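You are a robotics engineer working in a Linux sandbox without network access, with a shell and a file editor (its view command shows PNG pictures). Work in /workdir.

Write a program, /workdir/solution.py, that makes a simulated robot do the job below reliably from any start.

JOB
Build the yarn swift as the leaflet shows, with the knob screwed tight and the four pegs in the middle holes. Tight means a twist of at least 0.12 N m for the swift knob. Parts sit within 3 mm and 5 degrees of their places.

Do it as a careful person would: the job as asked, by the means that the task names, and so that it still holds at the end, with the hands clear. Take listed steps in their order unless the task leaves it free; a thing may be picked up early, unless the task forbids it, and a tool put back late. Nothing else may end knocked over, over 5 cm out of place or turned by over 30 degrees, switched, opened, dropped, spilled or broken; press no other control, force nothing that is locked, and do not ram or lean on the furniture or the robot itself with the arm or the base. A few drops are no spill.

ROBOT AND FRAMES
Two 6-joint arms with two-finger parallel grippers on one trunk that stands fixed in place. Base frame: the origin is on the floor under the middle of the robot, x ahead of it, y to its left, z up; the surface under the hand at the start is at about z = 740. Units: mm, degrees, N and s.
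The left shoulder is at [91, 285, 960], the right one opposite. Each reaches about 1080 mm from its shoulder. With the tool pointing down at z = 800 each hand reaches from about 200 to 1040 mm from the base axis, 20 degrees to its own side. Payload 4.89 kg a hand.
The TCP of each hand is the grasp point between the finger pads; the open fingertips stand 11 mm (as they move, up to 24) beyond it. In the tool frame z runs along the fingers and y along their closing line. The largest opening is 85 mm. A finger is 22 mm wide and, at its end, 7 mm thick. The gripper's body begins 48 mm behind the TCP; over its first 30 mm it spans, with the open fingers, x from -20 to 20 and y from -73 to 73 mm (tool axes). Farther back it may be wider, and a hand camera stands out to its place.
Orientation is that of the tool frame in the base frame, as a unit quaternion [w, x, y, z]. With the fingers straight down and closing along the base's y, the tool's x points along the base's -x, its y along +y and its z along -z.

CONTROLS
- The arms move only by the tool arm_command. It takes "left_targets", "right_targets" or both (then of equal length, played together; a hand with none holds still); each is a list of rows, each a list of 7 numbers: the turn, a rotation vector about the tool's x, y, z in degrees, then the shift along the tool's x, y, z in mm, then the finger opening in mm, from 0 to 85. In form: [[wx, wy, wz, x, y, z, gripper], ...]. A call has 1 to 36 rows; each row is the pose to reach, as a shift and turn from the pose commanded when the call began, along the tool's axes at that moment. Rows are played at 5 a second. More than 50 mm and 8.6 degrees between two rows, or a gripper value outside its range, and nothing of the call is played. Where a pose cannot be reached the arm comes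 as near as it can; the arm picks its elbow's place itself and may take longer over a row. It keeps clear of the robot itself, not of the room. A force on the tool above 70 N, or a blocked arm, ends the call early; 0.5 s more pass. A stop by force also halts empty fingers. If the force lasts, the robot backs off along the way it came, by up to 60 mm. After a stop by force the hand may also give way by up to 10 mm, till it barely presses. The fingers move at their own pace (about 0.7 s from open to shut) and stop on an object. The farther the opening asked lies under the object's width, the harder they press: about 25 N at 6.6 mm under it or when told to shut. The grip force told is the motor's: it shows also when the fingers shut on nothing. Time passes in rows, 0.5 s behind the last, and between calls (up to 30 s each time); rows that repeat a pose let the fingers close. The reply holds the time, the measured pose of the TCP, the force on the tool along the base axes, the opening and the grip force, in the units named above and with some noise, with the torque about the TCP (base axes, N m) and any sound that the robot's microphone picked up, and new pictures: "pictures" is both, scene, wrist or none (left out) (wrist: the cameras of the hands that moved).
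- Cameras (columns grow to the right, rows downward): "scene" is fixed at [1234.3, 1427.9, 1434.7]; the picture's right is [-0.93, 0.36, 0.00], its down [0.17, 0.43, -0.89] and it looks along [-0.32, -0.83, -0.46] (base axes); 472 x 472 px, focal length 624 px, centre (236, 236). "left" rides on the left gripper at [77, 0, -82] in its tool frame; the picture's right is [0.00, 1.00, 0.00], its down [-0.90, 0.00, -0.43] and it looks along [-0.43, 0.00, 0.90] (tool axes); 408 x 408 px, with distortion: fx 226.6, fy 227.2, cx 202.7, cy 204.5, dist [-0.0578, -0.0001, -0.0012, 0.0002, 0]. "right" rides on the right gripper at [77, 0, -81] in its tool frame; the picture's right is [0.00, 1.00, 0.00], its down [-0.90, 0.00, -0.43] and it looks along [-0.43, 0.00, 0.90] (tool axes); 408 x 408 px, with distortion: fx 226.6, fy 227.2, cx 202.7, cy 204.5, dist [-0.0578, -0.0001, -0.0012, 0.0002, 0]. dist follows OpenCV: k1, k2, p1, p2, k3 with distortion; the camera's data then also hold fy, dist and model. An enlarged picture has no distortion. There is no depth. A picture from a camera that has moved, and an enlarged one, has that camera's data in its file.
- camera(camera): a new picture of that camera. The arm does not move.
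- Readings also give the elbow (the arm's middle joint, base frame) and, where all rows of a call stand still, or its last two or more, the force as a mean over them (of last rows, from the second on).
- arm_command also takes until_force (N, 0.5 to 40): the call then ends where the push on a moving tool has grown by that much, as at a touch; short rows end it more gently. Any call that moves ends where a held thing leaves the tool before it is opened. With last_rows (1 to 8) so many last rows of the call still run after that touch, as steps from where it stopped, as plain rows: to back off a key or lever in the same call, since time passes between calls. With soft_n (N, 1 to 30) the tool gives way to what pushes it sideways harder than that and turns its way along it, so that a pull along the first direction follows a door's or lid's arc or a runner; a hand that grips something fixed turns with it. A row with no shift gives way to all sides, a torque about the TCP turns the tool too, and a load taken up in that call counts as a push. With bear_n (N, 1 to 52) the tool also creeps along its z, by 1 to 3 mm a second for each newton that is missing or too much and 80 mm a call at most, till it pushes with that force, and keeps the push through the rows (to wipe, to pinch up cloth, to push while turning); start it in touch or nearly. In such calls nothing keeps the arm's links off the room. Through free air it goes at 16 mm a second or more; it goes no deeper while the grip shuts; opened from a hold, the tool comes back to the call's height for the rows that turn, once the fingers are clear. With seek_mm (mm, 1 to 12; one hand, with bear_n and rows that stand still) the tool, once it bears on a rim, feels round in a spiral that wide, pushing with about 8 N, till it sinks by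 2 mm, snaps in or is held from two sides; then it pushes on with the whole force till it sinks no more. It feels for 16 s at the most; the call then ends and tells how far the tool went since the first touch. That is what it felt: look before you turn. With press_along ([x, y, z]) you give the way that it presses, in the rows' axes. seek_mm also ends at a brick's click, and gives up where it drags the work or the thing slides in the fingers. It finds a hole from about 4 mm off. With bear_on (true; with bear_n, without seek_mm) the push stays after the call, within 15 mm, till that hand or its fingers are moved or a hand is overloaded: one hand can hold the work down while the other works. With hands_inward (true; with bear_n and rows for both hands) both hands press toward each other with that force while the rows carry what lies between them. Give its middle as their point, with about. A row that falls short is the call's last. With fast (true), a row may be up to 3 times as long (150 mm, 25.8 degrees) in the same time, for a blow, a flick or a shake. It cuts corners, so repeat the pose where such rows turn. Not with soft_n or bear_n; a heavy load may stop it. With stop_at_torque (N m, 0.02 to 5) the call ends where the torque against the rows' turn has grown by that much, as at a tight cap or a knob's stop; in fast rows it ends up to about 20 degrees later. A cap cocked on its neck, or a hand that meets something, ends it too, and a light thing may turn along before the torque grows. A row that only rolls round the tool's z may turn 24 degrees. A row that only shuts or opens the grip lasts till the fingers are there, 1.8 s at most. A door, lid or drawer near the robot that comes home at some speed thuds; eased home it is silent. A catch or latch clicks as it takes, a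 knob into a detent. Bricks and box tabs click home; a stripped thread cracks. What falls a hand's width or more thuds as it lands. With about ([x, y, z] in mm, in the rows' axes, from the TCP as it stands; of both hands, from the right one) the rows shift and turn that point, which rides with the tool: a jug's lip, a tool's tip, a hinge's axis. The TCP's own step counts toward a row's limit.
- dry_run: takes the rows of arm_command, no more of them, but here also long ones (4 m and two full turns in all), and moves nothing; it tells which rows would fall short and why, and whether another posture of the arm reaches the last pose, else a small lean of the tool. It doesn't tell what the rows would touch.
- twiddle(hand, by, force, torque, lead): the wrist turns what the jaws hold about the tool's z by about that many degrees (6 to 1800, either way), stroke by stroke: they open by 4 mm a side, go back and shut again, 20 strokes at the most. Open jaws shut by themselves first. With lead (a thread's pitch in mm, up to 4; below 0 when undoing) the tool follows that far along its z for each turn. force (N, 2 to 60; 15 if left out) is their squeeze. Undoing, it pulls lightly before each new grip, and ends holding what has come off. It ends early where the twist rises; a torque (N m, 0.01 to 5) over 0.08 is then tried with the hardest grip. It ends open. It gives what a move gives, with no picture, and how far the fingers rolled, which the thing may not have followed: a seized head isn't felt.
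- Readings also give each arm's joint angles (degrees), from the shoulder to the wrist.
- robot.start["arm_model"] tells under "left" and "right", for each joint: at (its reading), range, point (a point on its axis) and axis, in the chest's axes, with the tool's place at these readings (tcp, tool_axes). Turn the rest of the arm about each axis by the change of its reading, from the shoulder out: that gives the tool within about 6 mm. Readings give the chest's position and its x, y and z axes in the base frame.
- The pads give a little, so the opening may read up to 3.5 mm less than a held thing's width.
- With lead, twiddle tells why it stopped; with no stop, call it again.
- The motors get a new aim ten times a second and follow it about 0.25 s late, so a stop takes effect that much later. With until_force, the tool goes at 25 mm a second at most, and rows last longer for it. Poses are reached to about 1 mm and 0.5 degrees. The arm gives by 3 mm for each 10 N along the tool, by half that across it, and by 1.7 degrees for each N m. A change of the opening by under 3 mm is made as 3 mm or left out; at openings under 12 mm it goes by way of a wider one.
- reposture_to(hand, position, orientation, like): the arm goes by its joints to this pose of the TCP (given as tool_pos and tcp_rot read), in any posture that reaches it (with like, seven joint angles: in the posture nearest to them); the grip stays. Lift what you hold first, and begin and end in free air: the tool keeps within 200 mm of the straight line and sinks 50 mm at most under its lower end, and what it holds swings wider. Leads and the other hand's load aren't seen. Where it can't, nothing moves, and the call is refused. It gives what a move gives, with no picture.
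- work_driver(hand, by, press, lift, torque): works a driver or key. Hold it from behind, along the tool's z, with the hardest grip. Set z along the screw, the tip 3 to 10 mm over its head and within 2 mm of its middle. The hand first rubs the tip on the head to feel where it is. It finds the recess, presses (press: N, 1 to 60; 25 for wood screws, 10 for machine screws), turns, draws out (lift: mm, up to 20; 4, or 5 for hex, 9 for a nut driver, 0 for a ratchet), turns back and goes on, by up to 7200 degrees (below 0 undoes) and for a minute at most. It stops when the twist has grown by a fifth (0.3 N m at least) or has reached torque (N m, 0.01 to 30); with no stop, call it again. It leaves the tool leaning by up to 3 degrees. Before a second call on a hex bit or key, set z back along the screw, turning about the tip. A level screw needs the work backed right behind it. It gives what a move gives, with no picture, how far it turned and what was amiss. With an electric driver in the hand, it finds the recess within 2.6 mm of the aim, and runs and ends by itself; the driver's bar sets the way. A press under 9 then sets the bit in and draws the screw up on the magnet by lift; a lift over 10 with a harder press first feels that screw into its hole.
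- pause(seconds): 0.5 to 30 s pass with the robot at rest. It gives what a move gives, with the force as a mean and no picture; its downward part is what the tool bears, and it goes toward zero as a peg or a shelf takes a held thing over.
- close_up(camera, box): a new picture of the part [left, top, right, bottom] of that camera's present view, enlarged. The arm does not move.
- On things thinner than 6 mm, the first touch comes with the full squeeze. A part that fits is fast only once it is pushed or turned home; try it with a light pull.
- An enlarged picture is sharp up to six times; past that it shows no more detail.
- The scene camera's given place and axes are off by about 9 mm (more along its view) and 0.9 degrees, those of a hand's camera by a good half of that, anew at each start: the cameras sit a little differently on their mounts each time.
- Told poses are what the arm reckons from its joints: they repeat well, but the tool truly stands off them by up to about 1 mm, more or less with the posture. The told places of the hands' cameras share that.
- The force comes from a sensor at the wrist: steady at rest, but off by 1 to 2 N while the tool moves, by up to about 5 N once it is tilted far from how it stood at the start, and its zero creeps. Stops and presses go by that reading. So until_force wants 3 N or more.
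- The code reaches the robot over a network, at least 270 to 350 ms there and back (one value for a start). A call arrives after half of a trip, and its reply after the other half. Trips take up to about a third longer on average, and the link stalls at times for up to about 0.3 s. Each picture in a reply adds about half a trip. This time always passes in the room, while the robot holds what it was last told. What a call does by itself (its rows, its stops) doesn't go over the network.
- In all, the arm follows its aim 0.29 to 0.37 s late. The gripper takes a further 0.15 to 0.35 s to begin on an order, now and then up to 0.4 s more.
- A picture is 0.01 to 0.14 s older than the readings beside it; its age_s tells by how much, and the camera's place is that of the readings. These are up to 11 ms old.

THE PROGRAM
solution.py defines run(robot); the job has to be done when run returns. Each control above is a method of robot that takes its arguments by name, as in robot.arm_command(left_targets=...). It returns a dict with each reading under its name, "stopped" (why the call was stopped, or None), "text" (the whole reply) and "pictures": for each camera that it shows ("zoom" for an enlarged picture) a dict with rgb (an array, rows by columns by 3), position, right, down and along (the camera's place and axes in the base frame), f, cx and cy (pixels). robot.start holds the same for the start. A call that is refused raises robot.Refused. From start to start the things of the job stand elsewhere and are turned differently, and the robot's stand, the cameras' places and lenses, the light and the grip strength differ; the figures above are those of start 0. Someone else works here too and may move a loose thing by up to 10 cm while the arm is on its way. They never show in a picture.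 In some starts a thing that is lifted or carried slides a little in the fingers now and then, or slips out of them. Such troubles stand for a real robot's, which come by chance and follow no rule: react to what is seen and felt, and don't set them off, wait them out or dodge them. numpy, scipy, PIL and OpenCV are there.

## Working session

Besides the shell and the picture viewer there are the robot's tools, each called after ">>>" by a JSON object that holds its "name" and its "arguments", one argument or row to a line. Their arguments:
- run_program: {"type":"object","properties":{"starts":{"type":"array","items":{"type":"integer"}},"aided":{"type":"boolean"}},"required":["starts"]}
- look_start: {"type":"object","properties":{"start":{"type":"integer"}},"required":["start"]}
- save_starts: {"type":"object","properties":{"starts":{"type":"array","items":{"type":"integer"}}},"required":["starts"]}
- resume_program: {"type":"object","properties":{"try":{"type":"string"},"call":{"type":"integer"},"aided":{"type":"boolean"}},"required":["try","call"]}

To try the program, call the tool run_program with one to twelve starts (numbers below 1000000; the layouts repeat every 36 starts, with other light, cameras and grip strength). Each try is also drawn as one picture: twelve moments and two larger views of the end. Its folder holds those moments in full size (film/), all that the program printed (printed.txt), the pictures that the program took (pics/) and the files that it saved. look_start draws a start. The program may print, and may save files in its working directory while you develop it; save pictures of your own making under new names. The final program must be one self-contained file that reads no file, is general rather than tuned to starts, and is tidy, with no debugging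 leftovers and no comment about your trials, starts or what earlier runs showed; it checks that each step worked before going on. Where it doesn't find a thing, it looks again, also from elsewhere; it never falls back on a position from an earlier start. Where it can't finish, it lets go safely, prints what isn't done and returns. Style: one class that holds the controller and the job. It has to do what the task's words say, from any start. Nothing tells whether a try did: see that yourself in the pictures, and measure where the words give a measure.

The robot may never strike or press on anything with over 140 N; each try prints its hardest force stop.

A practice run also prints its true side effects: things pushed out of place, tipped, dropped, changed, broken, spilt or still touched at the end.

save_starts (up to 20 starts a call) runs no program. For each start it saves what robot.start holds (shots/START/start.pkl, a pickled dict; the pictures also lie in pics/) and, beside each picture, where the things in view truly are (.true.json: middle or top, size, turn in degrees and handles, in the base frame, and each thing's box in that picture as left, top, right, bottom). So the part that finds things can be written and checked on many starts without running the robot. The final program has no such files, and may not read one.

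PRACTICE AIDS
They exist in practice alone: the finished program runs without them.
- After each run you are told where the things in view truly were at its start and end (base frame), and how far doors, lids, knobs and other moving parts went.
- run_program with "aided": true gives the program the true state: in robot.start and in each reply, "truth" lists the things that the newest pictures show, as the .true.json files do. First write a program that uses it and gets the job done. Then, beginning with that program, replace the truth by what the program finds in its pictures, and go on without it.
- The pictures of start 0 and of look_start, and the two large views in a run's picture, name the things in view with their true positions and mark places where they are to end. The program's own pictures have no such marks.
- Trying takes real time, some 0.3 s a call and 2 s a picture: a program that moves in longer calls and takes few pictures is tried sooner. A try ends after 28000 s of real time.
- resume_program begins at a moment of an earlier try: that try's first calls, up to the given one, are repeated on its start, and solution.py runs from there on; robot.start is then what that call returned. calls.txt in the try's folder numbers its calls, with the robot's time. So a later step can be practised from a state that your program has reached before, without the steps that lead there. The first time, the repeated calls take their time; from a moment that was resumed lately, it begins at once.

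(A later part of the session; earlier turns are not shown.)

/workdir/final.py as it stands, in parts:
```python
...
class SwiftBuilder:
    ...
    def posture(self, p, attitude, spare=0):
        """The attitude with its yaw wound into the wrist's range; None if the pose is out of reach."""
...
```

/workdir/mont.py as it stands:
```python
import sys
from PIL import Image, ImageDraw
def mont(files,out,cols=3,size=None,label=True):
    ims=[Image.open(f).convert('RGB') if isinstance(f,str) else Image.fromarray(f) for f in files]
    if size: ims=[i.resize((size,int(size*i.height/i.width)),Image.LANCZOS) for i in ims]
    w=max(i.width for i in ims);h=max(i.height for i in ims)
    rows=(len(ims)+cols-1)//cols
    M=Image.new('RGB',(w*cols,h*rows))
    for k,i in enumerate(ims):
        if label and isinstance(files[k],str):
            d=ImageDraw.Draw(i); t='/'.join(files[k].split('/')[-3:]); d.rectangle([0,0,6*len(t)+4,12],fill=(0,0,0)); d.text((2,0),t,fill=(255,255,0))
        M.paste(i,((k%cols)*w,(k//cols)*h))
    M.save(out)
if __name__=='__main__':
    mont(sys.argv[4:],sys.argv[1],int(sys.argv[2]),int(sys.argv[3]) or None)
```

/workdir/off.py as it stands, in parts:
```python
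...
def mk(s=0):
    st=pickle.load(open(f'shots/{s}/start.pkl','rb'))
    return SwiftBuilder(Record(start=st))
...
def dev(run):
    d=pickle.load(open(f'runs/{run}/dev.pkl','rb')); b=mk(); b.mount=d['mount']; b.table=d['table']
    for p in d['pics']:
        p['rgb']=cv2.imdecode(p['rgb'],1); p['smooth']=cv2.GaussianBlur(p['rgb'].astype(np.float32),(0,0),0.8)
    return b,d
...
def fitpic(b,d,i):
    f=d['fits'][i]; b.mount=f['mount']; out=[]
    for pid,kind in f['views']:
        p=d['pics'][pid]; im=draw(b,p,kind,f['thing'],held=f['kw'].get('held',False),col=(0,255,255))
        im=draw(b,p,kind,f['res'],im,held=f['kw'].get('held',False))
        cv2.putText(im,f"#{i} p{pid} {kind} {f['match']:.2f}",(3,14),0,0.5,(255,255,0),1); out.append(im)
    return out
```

```bash
cd /workdir; cat > lg.sh <<'EOF'
#!/bin/bash
# lg.sh run from to
awk -v a=${2:-0} -v b=${3:-99999} '$1>=a && $1<=b' runs/$1/dev.txt | sed -e 's/  */ /g' -e "s/{'until_force': \([0-9]*\)}/uf\1/" -e 's/, /,/g' | cut -c1-${W:-200}
EOF
chmod +x lg.sh; ./lg.sh 020_start0 135 290
```

```text
 137.2 cmd set_fingers<release<put_down [936.1,506.7,769.2] [120. -0. 30.] g 46.4 F [-0.9,0.5,-0.4] 
 139.3 cmd release<put_down<shift_arm [936.0,506.1,814.2] [120. -0. 30.] g 46.4 F [-0.8,0.8,-0.4] 
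 142.2 cmd travel<look_down<overviews [999.0,561.4,1013.3] [163. 0. 25.] g 46.4 F [-2.1,0.0,-0.8] 
 144.5 cmd set_fingers<look_down<overviews [999.0,561.3,1013.4] [163. 0. 25.] g 85.2 F [-1.2,-0.1,-0.3] 
 148.4 cmd set_fingers<take_arm<shift_arm [999.0,561.3,1013.4] [163. 0. 25.] g 46.4 F [-1.7,0.1,-0.2] 
 151.5 cmd travel<take_arm<shift_arm [1018.0,667.0,825.8] [120. -14. 30.] g 46.4 F [-2.5,0.6,-0.6] 
 151.5 fit#161 take_arm [(31,'lower arm')] m0.86 n3 [1104.6 527.5 749.2] d [ 0.7 -1. -0.2] [0. 0. 0.]
 153.6 cmd settle<take<take_arm [1018.0,667.0,825.7] [120. -14. 30.] g 46.4 F [-2.6,0.6,-0.4] 
 155.1 cmd settle<take<take_arm [1017.8,666.0,825.4] [120. -14. 30.] g 46.4 F [-2.2,1.0,-0.5] 
 158.4 cmd take<take_arm<shift_arm [1017.5,666.1,781.6] [120. -14. 30.] g 46.4 F [-2.8,0.8,-0.1] uf5 
 160.3 cmd set_fingers<take<take_arm [1017.6,666.4,782.5] [120. -14. 30.] g 33.2 F [-0.9,1.9,1.9] 
 165.4 cmd shift_arm<fetch_arm<fit_arm [920.0,692.0,783.1] [120. -14. 30.] g 32.8 F [-0.3,0.9,2.6] uf12 load [1008.9 553.9 751.2] 
 167.4 cmd shift_arm<fetch_arm<fit_arm [908.1,695.9,782.6] [120. -14. 30.] g 32.4 F [-0.6,1.3,1.1] uf12 load [996.6 557.7 750.1] 
 169.1 cmd set_fingers<release<shift_arm [908.3,696.3,781.8] [120. -14. 30.] g 45.6 F [-1.9,0.9,-0.4] 
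 171.2 cmd release<shift_arm<fetch_arm [907.9,695.9,827.3] [120. -14. 30.] g 45.6 F [-1.4,0.3,-0.4] 
 174.2 cmd travel<look_down<overviews [899.6,610.3,1012.9] [151. -0. 25.] g 45.6 F [-1.9,1.3,-0.3] 
 176.3 cmd set_fingers<look_down<overviews [899.6,610.3,1012.8] [151. -0. 25.] g 85.2 F [-2.0,1.0,-0.1] 
 180.3 cmd set_fingers<take_arm<fetch_arm [899.6,610.3,1012.8] [151. -0. 25.] g 46.4 F [-2.1,1.2,0.0] 
 182.8 cmd travel<take_arm<fetch_arm [970.2,594.0,821.8] [119. 0. 31.] g 46.4 F [-1.2,1.4,-0.9] 
 182.8 fit#164 take_arm [(35,'lower arm')] m0.77 n5 [992.2 555.7 749. ] d [ 0.2 -0.4 -0.4] [0. 0. 0.1]
 185.0 cmd settle<take<take_arm [970.3,594.2,821.8] [119. -0. 29.] g 46.4 F [-0.9,0.1,0.2] 
 188.5 cmd take<take_arm<fetch_arm [970.1,594.4,775.0] [119. -0. 30.] g 46.4 F [-1.4,1.5,0.1] uf5 
 190.6 cmd set_fingers<take<take_arm [970.1,594.4,775.0] [119. -0. 30.] g 32.0 F [-2.1,1.0,0.2] 
 192.6 cmd fetch_arm<fit_arm<st [970.5,593.6,815.5] [119. -0. 30.] g 32.0 F [-0.5,0.6,-1.3] load [992.1 554.6 789.5] 
 196.3 cmd travel<line_up<fit_arm [784.8,290.9,891.7] [120. -0. 30.] g 32.0 F [-1.5,0.8,-1.1] load [807.3 252.3 865.8] 
 196.3 fit#165 check_load [(36,'lower arm')] m0.98 n3 [807.7 252.1 865.2] d [ 0.4 0.2 -0.6] [-0. 0.2 0.2]
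 196.3 fit#166 check_spindle [(36,'base')] m1.00 n1 [832.4 269. 740.4] d [-0.2 1.5 0. ] [0. 0. 0.]
 196.3 fit#167 check_spindle [(37,'spindle')] m1.00 n1 [832.2 268.7 740.4] d [-0.2 -0.3 0. ] [0. 0. 0.]
 199.1 cmd line_up<fit_arm<st [809.8,307.9,862.5] [120. -0. 30.] g 32.0 F [-1.3,0.9,-1.0] load [832.7 269.1 836. ] 
 200.6 cmd settle<line_up<fit_arm [809.7,307.4,849.3] [120. -0. 30.] g 32.0 F [0.0,-0.8,-1.3] load [832.3 268.4 822.8] 
 202.3 cmd settle<line_up<fit_arm [809.7,307.4,849.3] [120. -0. 30.] g 32.0 F [-0.4,-1.3,-1.1] load [832.3 268.4 822.8] 
 204.4 cmd slide_on<fit_arm<st [809.5,307.3,843.0] [120. 0. 30.] g 32.0 F [-0.5,0.0,-1.7] uf4 TOUCH load [832.2 268.4 816.5] 
 220.8 cmd slide_on<fit_arm<st [808.5,308.6,813.1] [121. -0. 35.] g 32.0 F [-1.5,1.0,0.2] {'bear_n': 5,'seek_mm': 3,'press_along': [-0.5042052253948834,-0.0007156979754543713,0.863583567734416]} load 
 222.4 cmd slide_on<fit_arm<st [808.5,308.7,813.0] [121. -0. 35.] g 32.0 F [-1.6,0.8,0.3] uf7 TOUCH load [832.8 268.2 790.5] 
 222.4 !!!!! RuntimeError('the lower arm does not go down the spindle')
 226.9 cmd draw_back<attempt<attempt [808.7,307.7,869.7] [121. -0. 35.] g 32.0 F [-1.3,0.3,-1.4] uf10 load [833. 267.3 847.1] 
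 228.7 cmd travel<line_up<fit_arm [784.0,293.0,892.3] [120. 0. 30.] g 32.0 F [-1.4,1.4,-1.9] load [806.8 254.1 865.8] 
 228.7 fit#168 check_load [(38,'lower arm')] m0.98 n3 [806.5 254.4 861.1] d [-0.4 -0.2 -4.6] [-0. 3.1 -0.3]
 228.7 fit#169 check_spindle [(38,'base')] m1.00 n1 [833. 268.2 740.4] d [ 0.8 -0.5 0. ] [0. 0. 0.]
 228.7 fit#170 check_spindle [(39,'spindle')] m0.99 n1 [832.8 267.9 740.4] d [-0.2 -0.3 0. ] [0. 0. 0.]
 231.4 cmd line_up<fit_arm<st [809.2,307.9,863.6] [120. -0. 33.] g 32.0 F [-1.5,0.7,-1.1] load [832.6 268. 834.8] 
 233.0 cmd settle<line_up<fit_arm [809.6,308.1,852.4] [120. 0. 33.] g 32.0 F [-1.6,0.3,-1.1] load [832.5 267.8 823.7] 
 237.9 cmd slide_on<fit_arm<st [809.9,308.0,813.8] [119. 0. 34.] g 32.0 F [-0.8,0.9,2.4] uf4 load [832.8 267.5 785.4] 
 240.2 cmd set_fingers<release<slide_on [809.8,308.0,813.8] [120. 0. 34.] g 46.4 F [-1.0,1.1,-0.1] 
 242.4 cmd release<slide_on<fit_arm [809.6,308.1,856.8] [120. 0. 33.] g 46.4 F [-0.9,1.1,-0.2] 
 244.5 cmd travel<look_down<arm_is_on [769.0,334.7,923.5] [134. -0. 25.] g 46.4 F [-1.2,0.2,-1.0] 
 246.7 cmd set_fingers<look_down<arm_is_on [769.1,334.7,923.5] [134. -0. 25.] g 85.2 F [-1.0,0.1,-1.2] 
 246.7 ===== upper arm crosswise
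 250.0 cmd travel<look_down<overviews [876.8,514.6,1013.1] [145. 0. 25.] g 85.2 F [-2.3,0.2,-0.6] 
 253.3 cmd set_fingers<take_arm<fetch_arm [876.8,514.5,1013.2] [146. 0. 25.] g 46.4 F [-2.0,0.6,-0.5] 
 255.9 cmd travel<take_arm<fetch_arm [948.2,488.1,811.5] [120. 0. 30.] g 46.4 F [-1.6,0.6,0.7] 
 255.9 fit#173 take_arm [(43,'upper arm')] m0.83 n5 [969.5 449.8 740. ] d [ 0.1 -0.4 -0.4] [0. 0. 0.1]
 258.0 cmd settle<take<take_arm [947.5,488.3,811.6] [120. 0. 30.] g 46.4 F [-1.4,1.0,0.2] 
 261.4 cmd take<take_arm<fetch_arm [947.2,488.2,767.2] [120. 0. 30.] g 46.4 F [-1.8,1.1,0.0] uf5 
 263.3 cmd set_fingers<take<take_arm [947.4,488.1,767.6] [120. -0. 30.] g 32.0 F [-1.0,0.0,2.6] 
 265.2 cmd fetch_arm<fit_arm<st [947.0,488.0,806.5] [120. -0. 30.] g 32.0 F [-1.3,0.9,-1.9] load [969. 449.7 778.8] 
 266.9 cmd travel<line_up<fit_arm [947.1,487.7,867.2] [120. -0. 30.] g 32.0 F [-1.3,0.8,-1.6] load [969.1 449.4 839.5] 
 269.7 cmd travel<line_up<fit_arm [920.9,439.7,871.1] [72. -0. 30.] g 32.0 F [0.3,1.8,-0.4] load [907.1 397.8 843.4] ['left hand out of reach,approached as far as the arm can: row 7 (row 7: joint 3 at
 270.8 cmd travel<line_up<fit_arm [921.0,439.3,871.0] [71. -1. 30.] g 32.0 F [0.4,0.3,-1.3] load [907.1 397.5 843.1] ['left hand out of reach,approached as far as the arm can: row 1 (row 1: joint 3 at
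 270.8 fit#174 check_load [(44,'upper arm')] m0.98 n3 [906.7 397.5 842.2] d [ 0.1 -0.3 -0.9] [-0. 0.1 -0. ]
 270.8 fit#175 check_spindle [(44,'arm')] m1.00 n3 [833. 268. 786.3] d [ 0.1 0.6 -0.1] [ 0. 0. -0.1]
 270.8 fit#176 check_spindle [(45,'spindle')] m0.87 n1 [832.3 268.6 740.4] d [-0.7 0.6 0. ] [0. 0. 0.]
 273.4 cmd line_up<fit_arm<st [909.1,411.0,869.6] [63. -1. 30.] g 32.0 F [1.8,0.9,-1.1] load [889.3 371.6 840.6] ['left hand out of reach,approached as far as the arm can: row 3 (row 3: joint 3 at its
 274.9 cmd settle<line_up<fit_arm [901.4,390.5,866.2] [58. -1. 30.] g 32.0 F [1.8,1.6,-1.1] load [878. 353.1 837.3] ['left hand out of reach,approached as far as the arm can: row 2 (row 2: joint 3 at 
 276.5 cmd settle<line_up<fit_arm [892.9,370.1,863.5] [52. -1. 29.] g 32.0 F [1.4,1.0,-0.3] load [865.8 335.3 834.5] ['left hand out of reach,approached as far as the arm can: row 2 (row 2: joint 3 at
 276.5 !!!!! RuntimeError('the hand does not get where it should')
 278.2 cmd draw_back<attempt<attempt [892.1,369.8,869.8] [52. -1. 29.] g 32.0 F [1.5,-0.3,-0.4] uf10 load [865.1 335. 840.7] 
 279.4 cmd travel<line_up<fit_arm [891.4,369.4,869.2] [51. -1. 29.] g 32.0 F [1.7,0.0,-0.9] load [864.1 334.9 840.2] ['left hand out of reach,approached as far as the arm can: row 1 (row 1: joint 3 at
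 280.5 cmd travel<line_up<fit_arm [891.1,369.7,869.4] [51. -1. 29.] g 32.0 F [1.1,0.7,-0.6] load [863.5 335.5 840.2] ['left hand out of reach,approached as far as the arm can: row 1 (row 1: joint 3 at
 280.5 fit#177 check_load [(46,'upper arm')] m1.00 n3 [863.5 335.3 840.3] d [0.2 0.1 0.1] [-0. -0. 0.]
 280.5 fit#178 check_spindle [(46,'arm')] m0.98 n6 [832.8 267.9 785.6] d [-0. -0.3 -0.8] [0. 0. 0.1]
 280.5 fit#179 check_spindle [(47,'spindle')] m0.00 n0 [832.8 267.9 740.4] d [0. 0. 0.] [0. 0. 0.]
 282.9 cmd line_up<fit_arm<st [884.9,353.1,868.4] [46. -1. 29.] g 32.0 F [0.9,0.4,-0.5] load [854.8 321. 839.1] ['left hand out of reach,approached as far as the arm can: row 2 (row 2: joint 3 at its 
 284.2 cmd settle<line_up<fit_arm [881.1,342.8,865.0] [44. -1. 29.] g 32.0 F [1.5,0.1,-0.1] load [849.5 312.1 835.9] ['left hand out of reach,approached as far as the arm can: row 2 (row 2: joint 3 at
 285.6 cmd settle<line_up<fit_arm [878.0,334.0,862.7] [42. -1. 29.] g 32.0 F [1.3,0.7,-1.1] load [845.4 304.5 833.4] ['left hand out of reach,approached as far as the arm can: row 2 (row 2: joint 3 at
 285.6 !!!!! RuntimeError('the hand does not get where it should')
 287.3 cmd draw_back<attempt<attempt [877.4,334.0,870.3] [42. -1. 29.] g 32.0 F [1.1,0.1,-1.0] uf10 load [844.8 304.5 841. ] 
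 288.7 cmd travel<line_up<fit_arm [876.4,333.3,869.9] [41. -1. 29.] g 32.0 F [1.6,0.4,-1.2] load [843.6 304.2 840.5] ['left hand out of reach,approached as far as the arm can: row 1 (row 1: joint 3 at
 289.8 cmd travel<line_up<fit_arm [875.9,333.7,869.2] [40. -1. 29.] g 32.0 F [0.8,-0.2,-0.8] load [842.6 305.1 839.7] ['left hand out of reach,approached as far as the arm can: row 1 (row 1: joint 3 a
 289.8 fit#180 check_load [(48,'upper arm')] m1.00 n3 [842.6 305.3 839.7] d [-0.1 -0.2 0. ] [0. 0. 0.]
 289.8 fit#181 check_spindle [(48,'arm')] m1.00 n5 [832.9 267.9 785.6] d [-0.8 -0.3 -0.8] [0. 0. 0.]
 289.8 fit#182 check_spindle [(49,'spindle')] m0.67 n1 [832.7 268.6 740.4] d [-0.1 0.8 0. ] [0. 0. 0.]
```

View /workdir/runs/020_start7/film.png

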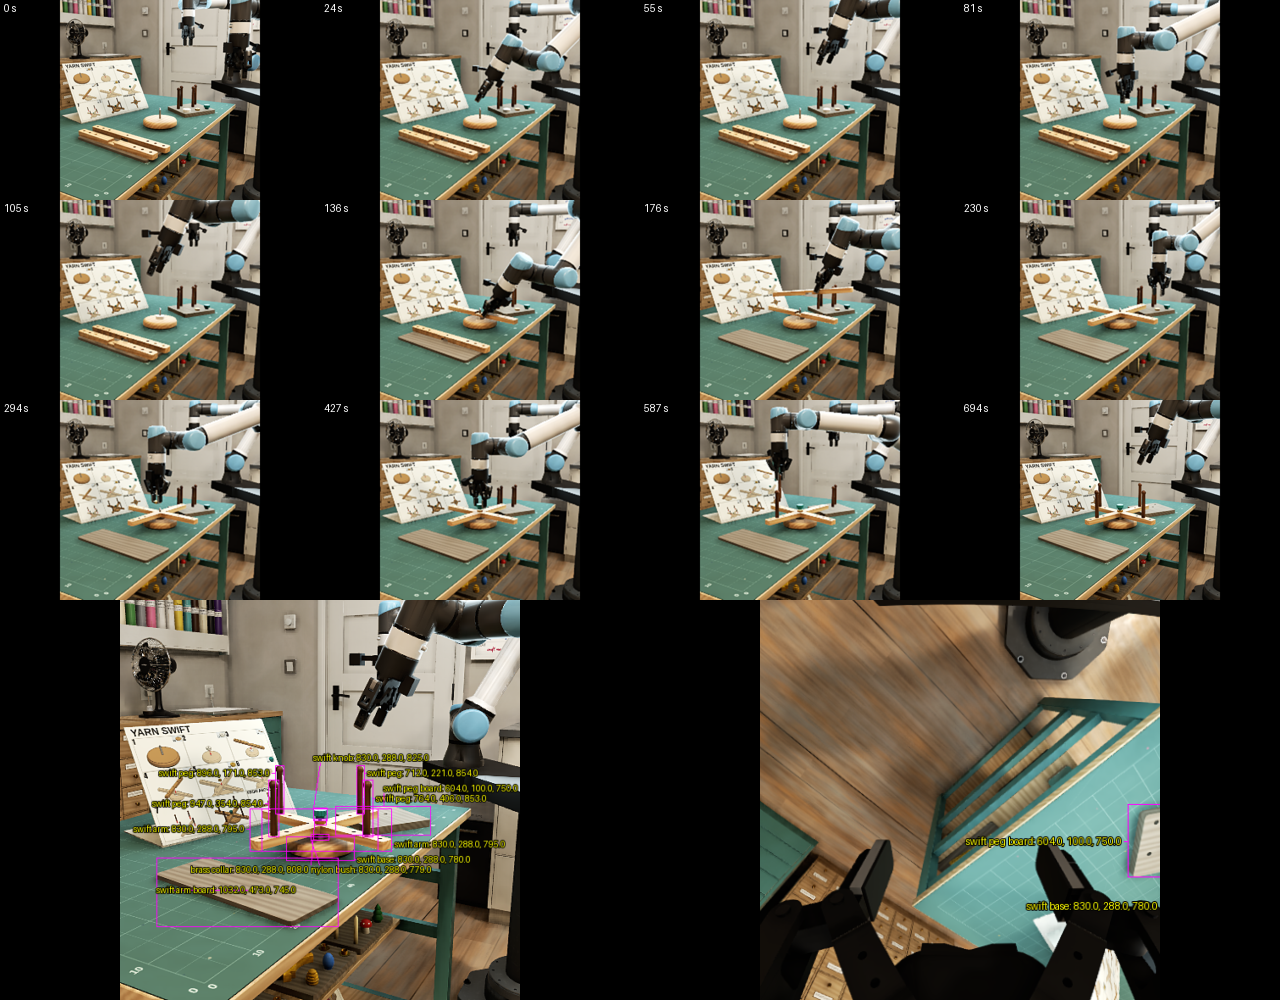

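```bash
cd /workdir; grep -n '=====\|!!!!!' runs/020_start7/dev.txt; ./lg.sh 020_start7 200 345 | grep -v set_fingers.look
```

```text
1:   0.0 ===== finding the parts
14:  56.8 ===== bush on the spindle
38:  98.2 ===== lower arm on the spindle
60: 144.7 ===== upper arm crosswise
93: 218.1 ===== collar on the spindle
106: 244.8 !!!!! RuntimeError('the collar has left the fingers')
142: 312.6 ===== knob screwed tight
170: 504.5 ===== peg 1 in a middle hole
191: 553.0 !!!!! RuntimeError('the peg does not stand in its hole')
195: 560.2 ===== peg 2 in a middle hole
214: 600.0 ===== peg 3 in a middle hole
236: 644.8 ===== peg 4 in a middle hole
 201.3 cmd slide_on<fit_arm<st [791.3,262.1,813.2] [-145. 0. 34.] g 31.9 F [1.1,-2.5,2.8] uf4 TOUCH load [829.8 289.6 785.1] 
 203.6 cmd set_fingers<release<slide_on [791.3,262.1,813.2] [-145. 0. 34.] g 46.4 F [0.9,-2.9,2.8] 
 205.8 cmd release<slide_on<fit_arm [791.4,262.2,858.2] [-145. 0. 34.] g 46.4 F [0.8,-2.1,2.1] 
 211.0 cmd travel<look_down<arm_is_on [775.8,313.5,894.4] [10. 0. 29.] g 46.4 F [-0.3,1.1,-1.1] 
 215.8 cmd travel<look_down<arm_is_on [763.8,355.6,922.9] [135. 0. 25.] g 46.4 F [1.4,0.0,0.9] 
 218.1 ===== collar on the spindle
 221.6 cmd travel<look_down<overviews [536.0,239.4,963.1] [121. 0. 25.] g 85.2 F [1.1,-0.6,0.1] 
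 221.6 fit#181 find_disc [(40,'collar')] m1.00 n1 [588.7 153.3 757.4] d [-0.2 0.5 2.7] [0. 0. 0.]
 226.2 cmd set_fingers<fetch_disc<fit_disc [536.1,239.4,963.1] [121. 0. 25.] g 42.4 F [0.9,-0.7,0.2] 
 230.5 cmd travel<fetch_disc<fit_disc [588.3,154.2,859.9] [30. 0. 0.] g 42.4 F [-0.1,0.4,0.4] 
 232.1 cmd travel<fetch_disc<fit_disc [588.2,153.0,830.5] [30. 0. 0.] g 42.4 F [-0.1,-0.6,0.3] 
 232.1 fit#198 fetch_disc [(42,'collar')] m0.90 n1 [588.2 153.4 759.4] d [-0.2 -0.3 -0.4] [0. 0. 0.]
 232.1 fit#199 fetch_disc [(40,'collar'),(42,'collar')] m0.91 n2 [588.5 153.6 758.9] d [ 0.2 0.1 -0.5] [0. 0. 0.]
 232.1 fit#200 fetch_disc [(42,'collar')] m0.84 n1 [588.1 153.3 759.8] d [0. 0. 0.] [0. 0. 0.]
 234.9 cmd settle<take<fetch_disc [588.2,153.0,830.6] [30. 0. 0.] g 42.4 F [-0.1,-0.6,0.2] 
 238.5 cmd take<fetch_disc<fit_disc [588.4,154.2,785.4] [30. 0. 0.] g 42.4 F [-0.2,0.5,0.0] uf5 
 240.6 cmd set_fingers<take<fetch_disc [588.4,154.2,785.5] [30. 0. 0.] g 25.2 F [-0.7,0.5,0.1] 
 244.8 cmd fetch_disc<fit_disc<st [588.3,154.1,819.8] [30. 0. 0.] g 0.0 F [-0.1,-0.1,0.0] 
 244.8 !!!!! RuntimeError('the collar has left the fingers')
 247.0 cmd set_fingers<draw_back<attempt [588.2,154.1,819.8] [30. 0. 0.] g 30.0 F [-0.4,0.1,0.0] 
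 251.3 cmd draw_back<attempt<attempt [588.4,154.0,870.0] [30. 0. 0.] g 30.0 F [0.2,-0.3,0.3] uf10 
 256.5 cmd travel<look_down<overviews [763.5,355.5,923.1] [135. 0. 25.] g 30.0 F [1.2,-0.4,0.0] 
 262.3 cmd travel<go_over_spindle<fit_disc [829.1,289.8,879.7] [125. -0. 0.] g 85.2 F [0.6,0.2,0.5] 
 262.3 fit#203 check_spindle [(44,'arm')] m0.75 n4 [829.4 290.2 785.4] d [ 0.3 0.1 -0.4] [ 0. 0. -0.]
 262.3 fit#204 check_spindle [(44,'arm')] m1.00 n4 [829.6 290.1 785.4] d [ 0.2 0. -0.4] [ 0. 0. -0.]
 262.3 fit#205 check_spindle [(45,'spindle')] m1.00 n1 [829.2 289.9 739.8] d [-0.2 -0.3 0. ] [0. 0. 0.]
 262.3 fit#206 height_on_spindle [(47,'collar')] m0.12 n0 [829.2 289.9 800.7] d [ 0. 0. -3.1] [0. 0. 0.]
 267.7 cmd travel<look_down<overviews [535.5,240.2,963.7] [122. 0. 25.] g 85.2 F [1.4,-0.1,-0.2] 
 267.7 fit#211 find_disc [(49,'collar')] m0.98 n1 [588.2 154.2 756.9] d [-0.3 0.7 3.4] [0. 0. 0.]
 272.4 cmd set_fingers<fetch_disc<fit_disc [535.7,240.2,963.7] [122. 0. 25.] g 42.4 F [1.4,-0.3,-0.5] 
 276.6 cmd travel<fetch_disc<fit_disc [587.6,154.9,860.4] [30. 0. -0.] g 42.4 F [-0.1,-0.1,0.3] 
 278.5 cmd travel<fetch_disc<fit_disc [587.8,154.5,830.1] [30. 0. 0.] g 42.4 F [0.1,-0.3,0.5] 
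 278.5 fit#228 fetch_disc [(51,'collar')] m0.86 n1 [587.7 154.4 759.7] d [-0.2 -0.4 -0.1] [0. 0. 0.]
 278.5 fit#229 fetch_disc [(49,'collar'),(51,'collar')] m0.90 n2 [588. 154.6 759. ] d [ 0.3 0.2 -0.7] [0. 0. 0.]
 278.5 fit#230 fetch_disc [(51,'collar')] m0.86 n1 [587.6 154.3 759.8] d [ 0. -0. 0.] [0. 0. 0.]
 281.3 cmd settle<take<fetch_disc [587.7,154.5,830.1] [30. -0. -0.] g 42.4 F [-0.2,-0.7,0.2] 
 284.7 cmd take<fetch_disc<fit_disc [587.7,154.3,785.1] [30. 0. -0.] g 42.4 F [0.1,0.2,0.8] uf5 
 286.9 cmd set_fingers<take<fetch_disc [587.7,154.3,785.2] [30. 0. -0.] g 25.2 F [-0.2,0.3,0.5] 
 288.7 cmd fetch_disc<fit_disc<st [588.3,154.0,819.7] [30. 0. -0.] g 25.2 F [0.1,0.3,-0.1] load [588.3 154. 794.3] 
 290.2 cmd travel<line_up<fit_disc [588.1,153.9,850.2] [30. 0. -0.] g 25.2 F [0.6,0.3,0.3] load [588.1 153.9 824.8] 
 293.6 cmd travel<line_up<fit_disc [849.6,304.7,872.8] [35. 0. -0.] g 25.2 F [-0.2,-0.6,-0.2] load [849.5 304.7 847.4] 
 293.6 fit#231 check_load [(53,'collar')] m0.79 n1 [849.3 305.1 847.3] d [-0.1 -0.5 -0.1] [0. 0. 0.]
 293.6 fit#232 check_spindle [(52,'arm')] m1.00 n4 [829.7 290. 785.3] d [ 0.8 0.1 -0.5] [ 0. 0. -0.]
 293.6 fit#233 check_spindle [(52,'arm')] m1.00 n3 [828.8 289.4 785.7] d [-0.9 -0.3 -0.1] [ 0. 0. -0.1]
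 293.6 fit#234 check_spindle [(54,'spindle')] m1.00 n1 [829.6 289.7 739.8] d [-0. -0.3 0. ] [0. 0. 0.]
 296.9 cmd line_up<fit_disc<st [829.9,289.7,860.5] [35. 0. -0.] g 25.2 F [-0.7,-0.2,-0.6] load [829.6 290.1 835. ] 
 298.5 cmd settle<line_up<fit_disc [829.5,289.2,847.9] [35. -0. -0.] g 25.2 F [0.0,-0.1,0.2] load [829.4 289.6 822.4] 
 300.1 cmd settle<line_up<fit_disc [830.4,288.7,847.9] [35. 0. -0.] g 25.2 F [0.7,-0.3,0.8] load [830.1 289.1 822.4] 
 301.9 cmd slide_on<fit_disc<st [830.1,288.7,844.1] [35. 0. -0.] g 25.2 F [-1.3,-0.1,-0.7] uf4 TOUCH load [829.8 289.2 818.6] 
 308.4 cmd slide_on<fit_disc<st [829.9,288.8,829.1] [35. 0. -0.] g 25.2 F [0.3,-0.3,0.9] {'bear_n': 5,'seek_mm': 3,'press_along': [0.0012031325414376235,-0.0038132506462840296,0.9999920057638444]} loa
 310.4 cmd set_fingers<release<slide_on [829.9,288.8,829.1] [35. 0. -0.] g 40.4 F [0.5,-0.3,0.6] 
 312.6 cmd release<slide_on<fit_disc [829.5,288.7,873.7] [35. 0. -0.] g 40.4 F [0.2,-0.1,-0.4] 
 312.6 fit#235 height_on_spindle [(56,'collar')] m0.78 n1 [829.5 289.6 803.4] d [-0.1 0.3 -0.5] [0. 0. 0.]
 312.6 ===== knob screwed tight
 318.2 cmd travel<look_down<overviews [481.5,231.1,963.2] [118. -0. 25.] g 40.4 F [1.8,0.5,-0.3] 
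 321.0 fit#240 find_disc [(58,'knob')] m0.99 n1 [529.8 141.1 759.4] d [-0.2 0.8 3.4] [0. 0. 0.]
 325.4 cmd set_fingers<fetch_disc<screw_knob [481.6,231.1,963.1] [118. -0. 25.] g 48.0 F [1.7,0.6,0.1] 
 328.7 cmd travel<fetch_disc<screw_knob [529.7,140.5,835.7] [80. -0. 0.] g 48.0 F [-0.1,0.3,0.6] 
 328.7 fit#253 fetch_disc [(60,'knob')] m0.96 n1 [529.9 141.3 760. ] d [0.1 0.1 0.2] [0. 0. 0.]
 328.7 fit#254 fetch_disc [(58,'knob'),(60,'knob')] m0.94 n2 [529.8 141.3 760. ] d [-0.1 -0. -0. ] [0. 0. 0.]
 328.7 fit#255 fetch_disc [(60,'knob')] m0.96 n1 [529.9 141.4 759.8] d [0.1 0.1 0. ] [0. 0. 0.]
 331.5 cmd settle<take<fetch_disc [530.3,141.7,835.9] [80. -0. 0.] g 48.0 F [0.2,-0.1,0.5] 
 333.2 cmd settle<take<fetch_disc [530.3,141.6,835.9] [80. -0. 0.] g 48.0 F [0.1,-0.1,0.8] 
 336.8 cmd take<fetch_disc<screw_knob [529.7,141.4,790.3] [80. 0. -0.] g 48.0 F [-0.2,0.0,0.3] uf5 
 339.0 cmd set_fingers<take<fetch_disc [529.6,141.4,790.4] [80. 0. -0.] g 31.6 F [-0.3,0.3,0.4] 
 340.8 cmd fetch_disc<screw_knob<st [529.4,141.6,825.6] [80. 0. -0.] g 31.6 F [0.4,-0.5,-0.1] load [529.2 141.7 795. ] 
 344.1 cmd travel<line_up<start_knob [815.7,309.2,909.7] [125. -0. -0.] g 31.6 F [0.4,0.1,-0.4] load [815.7 309.3 879.1] 
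```

```bash
cd /workdir; ./lg.sh 020_start7 344 700 | grep -v set_fingers.look | sed 's/F \[[^]]*\]//' 
```

```text
 344.1 cmd travel<line_up<start_knob [815.7,309.2,909.7] [125. -0. -0.] g 31.6  load [815.7 309.3 879.1] 
 345.9 cmd travel<line_up<start_knob [815.6,309.0,877.9] [125. -0. -0.] g 31.6  load [815.6 309.1 847.3] 
 345.9 fit#256 check_load [(62,'knob')] m0.85 n1 [815. 309.8 846.8] d [-0.9 -0.2 -0.5] [0. 0. 0.]
 345.9 fit#257 check_spindle [(61,'arm')] m0.61 n1 [829.2 289.9 785.4] d [ 0.5 -0.8 -0.4] [ 0. 0. -0.]
 345.9 fit#258 check_spindle [(61,'arm')] m1.00 n4 [829.4 289.9 785.3] d [-0.6 -0.1 -0.5] [ 0. 0. -0.]
 345.9 fit#259 check_spindle [(63,'spindle')] m0.97 n1 [829.1 289.5 739.8] d [-0.3 -0.4 0. ] [0. 0. 0.]
 349.2 cmd line_up<start_knob<screw_knob [829.3,289.0,866.6] [125. 0. -0.] g 31.6  load [828.6 289.6 835.5] 
 350.8 cmd settle<line_up<start_knob [830.2,288.6,853.7] [125. 0. -1.] g 31.6  load [829.3 289.5 822.6] 
 352.4 cmd settle<line_up<start_knob [830.1,288.6,853.8] [125. -0. -0.] g 31.6  load [829.5 289.4 822.7] 
 354.1 cmd start_knob<screw_knob<st [829.8,288.7,852.0] [125. -0. -0.] g 31.6  uf4 TOUCH load [829.3 289.4 820.9] 
 357.9 cmd start_knob<screw_knob<st [830.0,288.6,849.5] [-85. 0. 0.] g 31.2  {'bear_n': 4} load [830.2 287.8 818.4] 
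 360.2 cmd start_knob<screw_knob<st [830.0,288.6,849.4] [-85. 0. 0.] g 31.2  uf3 TOUCH load [830.2 287.8 818.3] 
 504.5 cmd screw_knob<st<attempt [830.2,289.1,890.0] [-14. -0. 0.] g 46.8  
 504.5 fit#260 height_on_spindle [(65,'knob')] m0.76 n1 [829.1 289.5 814.1] d [-0. 0.1 1.3] [0. 0. 0.]
 504.5 ===== peg 1 in a middle hole
 511.3 cmd travel<look_down<overviews [567.8,161.9,993.0] [114. -0. 25.] g 46.8  
 516.5 cmd set_fingers<fetch_peg<fit_peg [567.9,162.0,993.0] [114. -0. 25.] g 37.9  
 519.1 cmd travel<fetch_peg<fit_peg [674.6,99.2,916.9] [110. 0. -8.] g 37.9  
 519.1 fit#269 fetch_peg [(68,'seated peg')] m0.97 n1 [674.4 100.7 865. ] d [ 0.4 0.1 -0.2] [-0.4 -0. 0. ]
 521.9 cmd settle<take<fetch_peg [675.0,100.3,916.8] [110. -0. -8.] g 37.9  
 523.5 cmd settle<take<fetch_peg [674.1,100.1,917.0] [110. -0. -8.] g 37.9  
 527.1 cmd take<fetch_peg<fit_peg [674.5,99.6,870.8] [110. 0. -8.] g 37.9  uf5 
 529.4 cmd set_fingers<take<fetch_peg [674.5,99.6,870.9] [110. 0. -8.] g 18.4  
 532.4 cmd fetch_peg<fit_peg<st [675.1,99.6,895.0] [110. 0. -8.] g 18.4  uf10 load [674.7 100.6 889.1] 
 534.9 cmd travel<aim_peg<fit_peg [674.7,99.7,1045.0] [110. 0. -8.] g 18.4  load [ 674.3 100.7 1039.1] 
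 539.0 cmd travel<aim_peg<fit_peg [939.9,367.1,957.5] [90. -0. -8.] g 18.4  load [939.9 368.2 951.6] 
 539.0 fit#270 aim_peg [(69,'peg'),(70,'peg')] m0.87 n2 [939.5 365.2 953.4] d [ 3.1 -0.4 1.8] [ 0.1 0.7 -0. ]
 539.0 fit#271 aim_peg [(70,'arm')] m1.00 n3 [829.4 289.2 785.8] d [-1.2 -1.2 0. ] [ 0. 0. -5.3]
 542.0 cmd settle<aim_peg<fit_peg [947.5,357.9,933.9] [90. 0. -7.] g 18.4  load [947.1 355.9 929.9] 
 543.7 cmd settle<aim_peg<fit_peg [946.6,358.3,933.1] [90. 0. -7.] g 18.4  load [946.2 356.3 929.1] 
 547.7 cmd fit_peg<st<attempt [946.6,357.9,911.6] [90. 0. -7.] g 18.4  uf3 load [946.1 355.9 907.6] 
 549.9 cmd set_fingers<release<fit_peg [946.6,357.9,911.2] [90. 0. -7.] g 32.9  
 553.0 cmd release<fit_peg<st [946.1,358.4,960.5] [90. -0. -7.] g 32.4  
 553.0 fit#272 peg_stands [(72,'seated peg')] m0.87 n1 [945.3 359.3 907.1] d [ 5.1 -9. -2.3] [-1.2 -0.4 0. ]
 553.0 !!!!! RuntimeError('the peg does not stand in its hole')
 557.8 cmd travel<look_down<overviews [764.0,355.4,924.4] [135. 0. 25.] g 32.9  
 560.2 fit#275 peg_stands [(74,'seated peg')] m0.97 n1 [945.1 357.8 912.3] d [-2.2 -0.7 3. ] [-0.5 0.8 0. ]
 560.2 ===== peg 2 in a middle hole
 564.6 cmd travel<look_down<overviews [550.2,151.6,992.9] [112. -0. 25.] g 85.2  
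 568.6 cmd set_fingers<fetch_peg<fit_peg [549.4,152.0,992.9] [112. -0. 25.] g 38.4  
 571.0 cmd travel<fetch_peg<fit_peg [637.0,46.2,915.1] [110. 0. 0.] g 38.4  
 571.0 fit#284 fetch_peg [(77,'seated peg')] m0.97 n1 [638.6 47.1 864.9] d [ 0.4 0. -0.3] [-0.3 0.1 0. ]
 573.8 cmd settle<take<fetch_peg [639.7,47.7,915.3] [110. 0. 0.] g 38.4  
 575.4 cmd settle<take<fetch_peg [638.6,46.9,915.6] [110. 0. 0.] g 38.4  
 578.8 cmd take<fetch_peg<fit_peg [638.6,46.8,870.4] [110. -0. -0.] g 38.4  uf5 
 580.8 cmd set_fingers<take<fetch_peg [638.6,46.7,870.6] [110. -0. -0.] g 18.4  
 583.9 cmd fetch_peg<fit_peg<st [638.9,47.2,894.8] [110. -0. -0.] g 18.4  uf10 load [638.8 47.5 889.1] 
 587.3 cmd travel<aim_peg<fit_peg [896.6,173.6,956.7] [110. -0. -0.] g 18.4  load [896.5 173.9 951. ] 
 587.3 fit#285 aim_peg [(78,'peg'),(79,'peg')] m0.84 n2 [897.4 171.1 953.4] d [ 2.9 -0.1 2.4] [0. 0.7 0. ]
 587.3 fit#286 aim_peg [(79,'arm')] m0.74 n2 [830. 289.4 785.8] d [ 1.7 -1.1 -0. ] [ 0. 0. -0.1]
 590.1 cmd settle<aim_peg<fit_peg [895.8,174.8,932.3] [110. 0. -0.] g 18.4  load [896.6 172.3 929. ] 
 591.8 cmd settle<aim_peg<fit_peg [895.8,174.8,932.3] [110. 0. -0.] g 18.4  load [896.6 172.3 929. ] 
 595.8 cmd fit_peg<st<attempt [896.3,174.2,911.1] [110. 0. -0.] g 18.4  uf3 load [897.1 171.7 907.8] 
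 597.8 cmd set_fingers<release<fit_peg [896.4,174.3,911.2] [110. 0. 0.] g 32.4  
 600.0 cmd release<fit_peg<st [896.0,174.3,960.6] [110. 0. 0.] g 32.9  
 600.0 fit#287 peg_stands [(81,'seated peg')] m1.00 n1 [896.2 173.4 907.3] d [-0.9 -0.8 -2. ] [-0.4 -0.1 0. ]
 600.0 ===== peg 3 in a middle hole
 604.5 cmd travel<look_down<overviews [527.1,155.7,990.7] [111. -0. 25.] g 32.4  
 609.8 cmd set_fingers<fetch_peg<fit_peg [527.2,155.7,990.7] [111. -0. 25.] g 38.4  
 612.3 cmd travel<fetch_peg<fit_peg [584.1,81.8,916.7] [110. 0. 0.] g 38.4  
 612.3 fit#296 fetch_peg [(84,'seated peg')] m1.00 n1 [584.4 81.6 865. ] d [ 0.1 0.1 -0.2] [-0.3 0.1 0. ]
 615.1 cmd settle<take<fetch_peg [584.1,81.9,916.8] [110. 0. 0.] g 38.4  
 616.7 cmd settle<take<fetch_peg [585.0,80.8,916.6] [110. 0. 0.] g 38.4  
 620.3 cmd take<fetch_peg<fit_peg [583.9,81.8,870.7] [110. -0. -0.] g 38.4  uf5 
 622.4 cmd set_fingers<take<fetch_peg [583.9,81.8,870.9] [110. -0. -0.] g 18.4  
 625.4 cmd fetch_peg<fit_peg<st [583.8,81.7,895.0] [110. -0. -0.] g 18.4  uf10 load [584. 81.4 889.1] 
 626.8 cmd travel<aim_peg<fit_peg [583.5,81.9,924.7] [110. 0. -0.] g 18.4  load [583.6 81.6 918.8] 
 630.2 cmd travel<aim_peg<fit_peg [764.5,408.6,987.6] [110. -0. -1.] g 18.4  load [764.6 408.3 981.6] 
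 632.1 cmd travel<aim_peg<fit_peg [763.1,409.1,957.9] [110. 0. -0.] g 18.4  load [763.2 408.7 952. ] 
 632.1 fit#297 aim_peg [(85,'peg'),(86,'peg')] m0.93 n2 [763.9 406.7 953.4] d [ 2.1 -0.1 1.4] [-0.2 0.4 0. ]
 632.1 fit#298 aim_peg [(86,'arm')] m0.97 n2 [830. 289.8 785.8] d [ 1.3 -0.9 -0. ] [0. 0. 0.3]
 634.9 cmd settle<aim_peg<fit_peg [761.9,409.0,933.3] [110. -0. 0.] g 18.4  load [762.7 406.6 928.8] 
 636.5 cmd settle<aim_peg<fit_peg [761.9,409.0,933.3] [110. -0. -0.] g 18.4  load [762.7 406.6 928.8] 
 640.6 cmd fit_peg<st<attempt [761.8,409.3,911.9] [110. -0. -0.] g 18.4  uf3 load [762.6 407. 907.4] 
 642.6 cmd set_fingers<release<fit_peg [761.8,409.3,911.9] [110. -0. -0.] g 32.9  
 644.8 cmd release<fit_peg<st [761.9,409.4,961.8] [110. -0. -0.] g 32.9  
 644.8 fit#299 peg_stands [(88,'seated peg')] m1.00 n1 [762.8 408.3 907.5] d [-0.3 -0.3 -1.8] [-0.6 -0.2 0. ]
 644.8 ===== peg 4 in a middle hole
 649.4 cmd travel<look_down<overviews [513.8,129.9,994.5] [109. 0. 25.] g 32.9  
 654.9 cmd set_fingers<fetch_peg<fit_peg [513.8,130.0,994.5] [109. 0. 25.] g 38.4  
 657.3 cmd travel<fetch_peg<fit_peg [549.2,27.4,916.3] [110. -0. 0.] g 38.4  
 657.3 fit#308 fetch_peg [(91,'seated peg')] m0.99 n1 [548.5 27.6 865.1] d [ 0. -0.4 -0.1] [-0.1 -0.1 -0. ]
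 660.1 cmd settle<take<fetch_peg [548.2,27.6,916.3] [110. 0. -0.] g 38.4  
 663.7 cmd take<fetch_peg<fit_peg [548.2,27.4,871.3] [110. -0. 0.] g 37.9  uf5 
 666.0 cmd set_fingers<take<fetch_peg [548.2,27.4,871.4] [110. -0. 0.] g 18.4  
 669.0 cmd fetch_peg<fit_peg<st [548.4,27.5,894.9] [110. -0. 0.] g 18.4  uf10 load [548.4 27.6 888.6] 
 671.8 cmd travel<aim_peg<fit_peg [714.9,223.2,987.1] [110. 0. -0.] g 18.4  load [714.8 223.4 980.8] 
 673.6 cmd travel<aim_peg<fit_peg [712.9,223.3,958.2] [110. -0. 0.] g 18.4  load [712.9 223.5 951.9] 
 673.6 fit#309 aim_peg [(92,'peg'),(93,'peg')] m0.64 n2 [714.1 220.2 955.1] d [3.5 0. 3.3] [0. 1. 0.]
 673.6 fit#310 aim_peg [(93,'arm')] m0.90 n3 [829.6 289.4 785.8] d [-1.5 -1. -0. ] [ 0. 0. -0.]
 676.7 cmd settle<aim_peg<fit_peg [711.6,224.4,932.2] [110. 0. 1.] g 18.4  load [712.8 221.3 929.2] 
 678.3 cmd settle<aim_peg<fit_peg [711.8,225.5,932.3] [110. 0. 1.] g 18.4  load [713. 222.4 929.3] 
 682.5 cmd fit_peg<st<attempt [711.2,225.2,911.3] [110. 0. 1.] g 18.4  uf3 TOUCH load [712.4 222.1 908.3] 
 684.5 cmd set_fingers<release<fit_peg [711.2,225.2,911.4] [110. 0. 1.] g 32.9  
 686.7 cmd release<fit_peg<st [711.3,225.2,961.0] [110. 0. 1.] g 32.9  
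 686.7 fit#311 peg_stands [(95,'seated peg')] m0.90 n1 [711.4 222.9 907.6] d [-2.2 -0.5 -1.7] [ 0.1 -0.2 0. ]
 690.9 cmd travel<look_down<build [748.0,370.8,1032.9] [135. -0. 25.] g 32.9  
```

```bash
cd /workdir; cat > t11.py <<'EOF'
from off import *
b=mk(0)
def reach(p,a):
    p=np.array(p,float)
    for sp in np.arange(60,-40,-1):
        if b.posture(p,np.array(a,float),sp) is not None: return sp
for p,a in [([920.9,439.7,871.1],[72,0,30]),([909.1,411.0,869.6],[63,-1,30]),([892.9,370.1,863.5],[52,-1,29]),([881.1,342.8,865.0],[44,-1,29]),([875.9,333.7,869.2],[40,-1,29]),([1005.6,554.3,1016.9],[143,0,25]),([871.7,291,850],[30,0,30]),([871.7,291,895],[30,0,30])]: print(p,a,reach(p,a))
print(b.robot.start['arm_model']['left']['range'])
b,d=dev('020_start7')
ims=fitpic(b,d,285)+fitpic(b,d,309)+fitpic(b,d,287)+fitpic(b,d,284)
mont(ims,'tmp/a.png',3)
EOF
python3 t11.py
```

```text
[920.9, 439.7, 871.1] [72, 0, 30] -7
[909.1, 411.0, 869.6] [63, -1, 30] -7
[892.9, 370.1, 863.5] [52, -1, 29] -5
[881.1, 342.8, 865.0] [44, -1, 29] -6
[875.9, 333.7, 869.2] [40, -1, 29] -8
[1005.6, 554.3, 1016.9] [143, 0, 25] -8
[871.7, 291, 850] [30, 0, 30] -23
[871.7, 291, 895] [30, 0, 30] -32
[[-170.0, 170.0], [-95.0, 112.0], [0.0, 0.0], [2.0, 164.0], [-66.0, 273.0], [-170.0, 170.0], [-175.0, 175.0]]
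```

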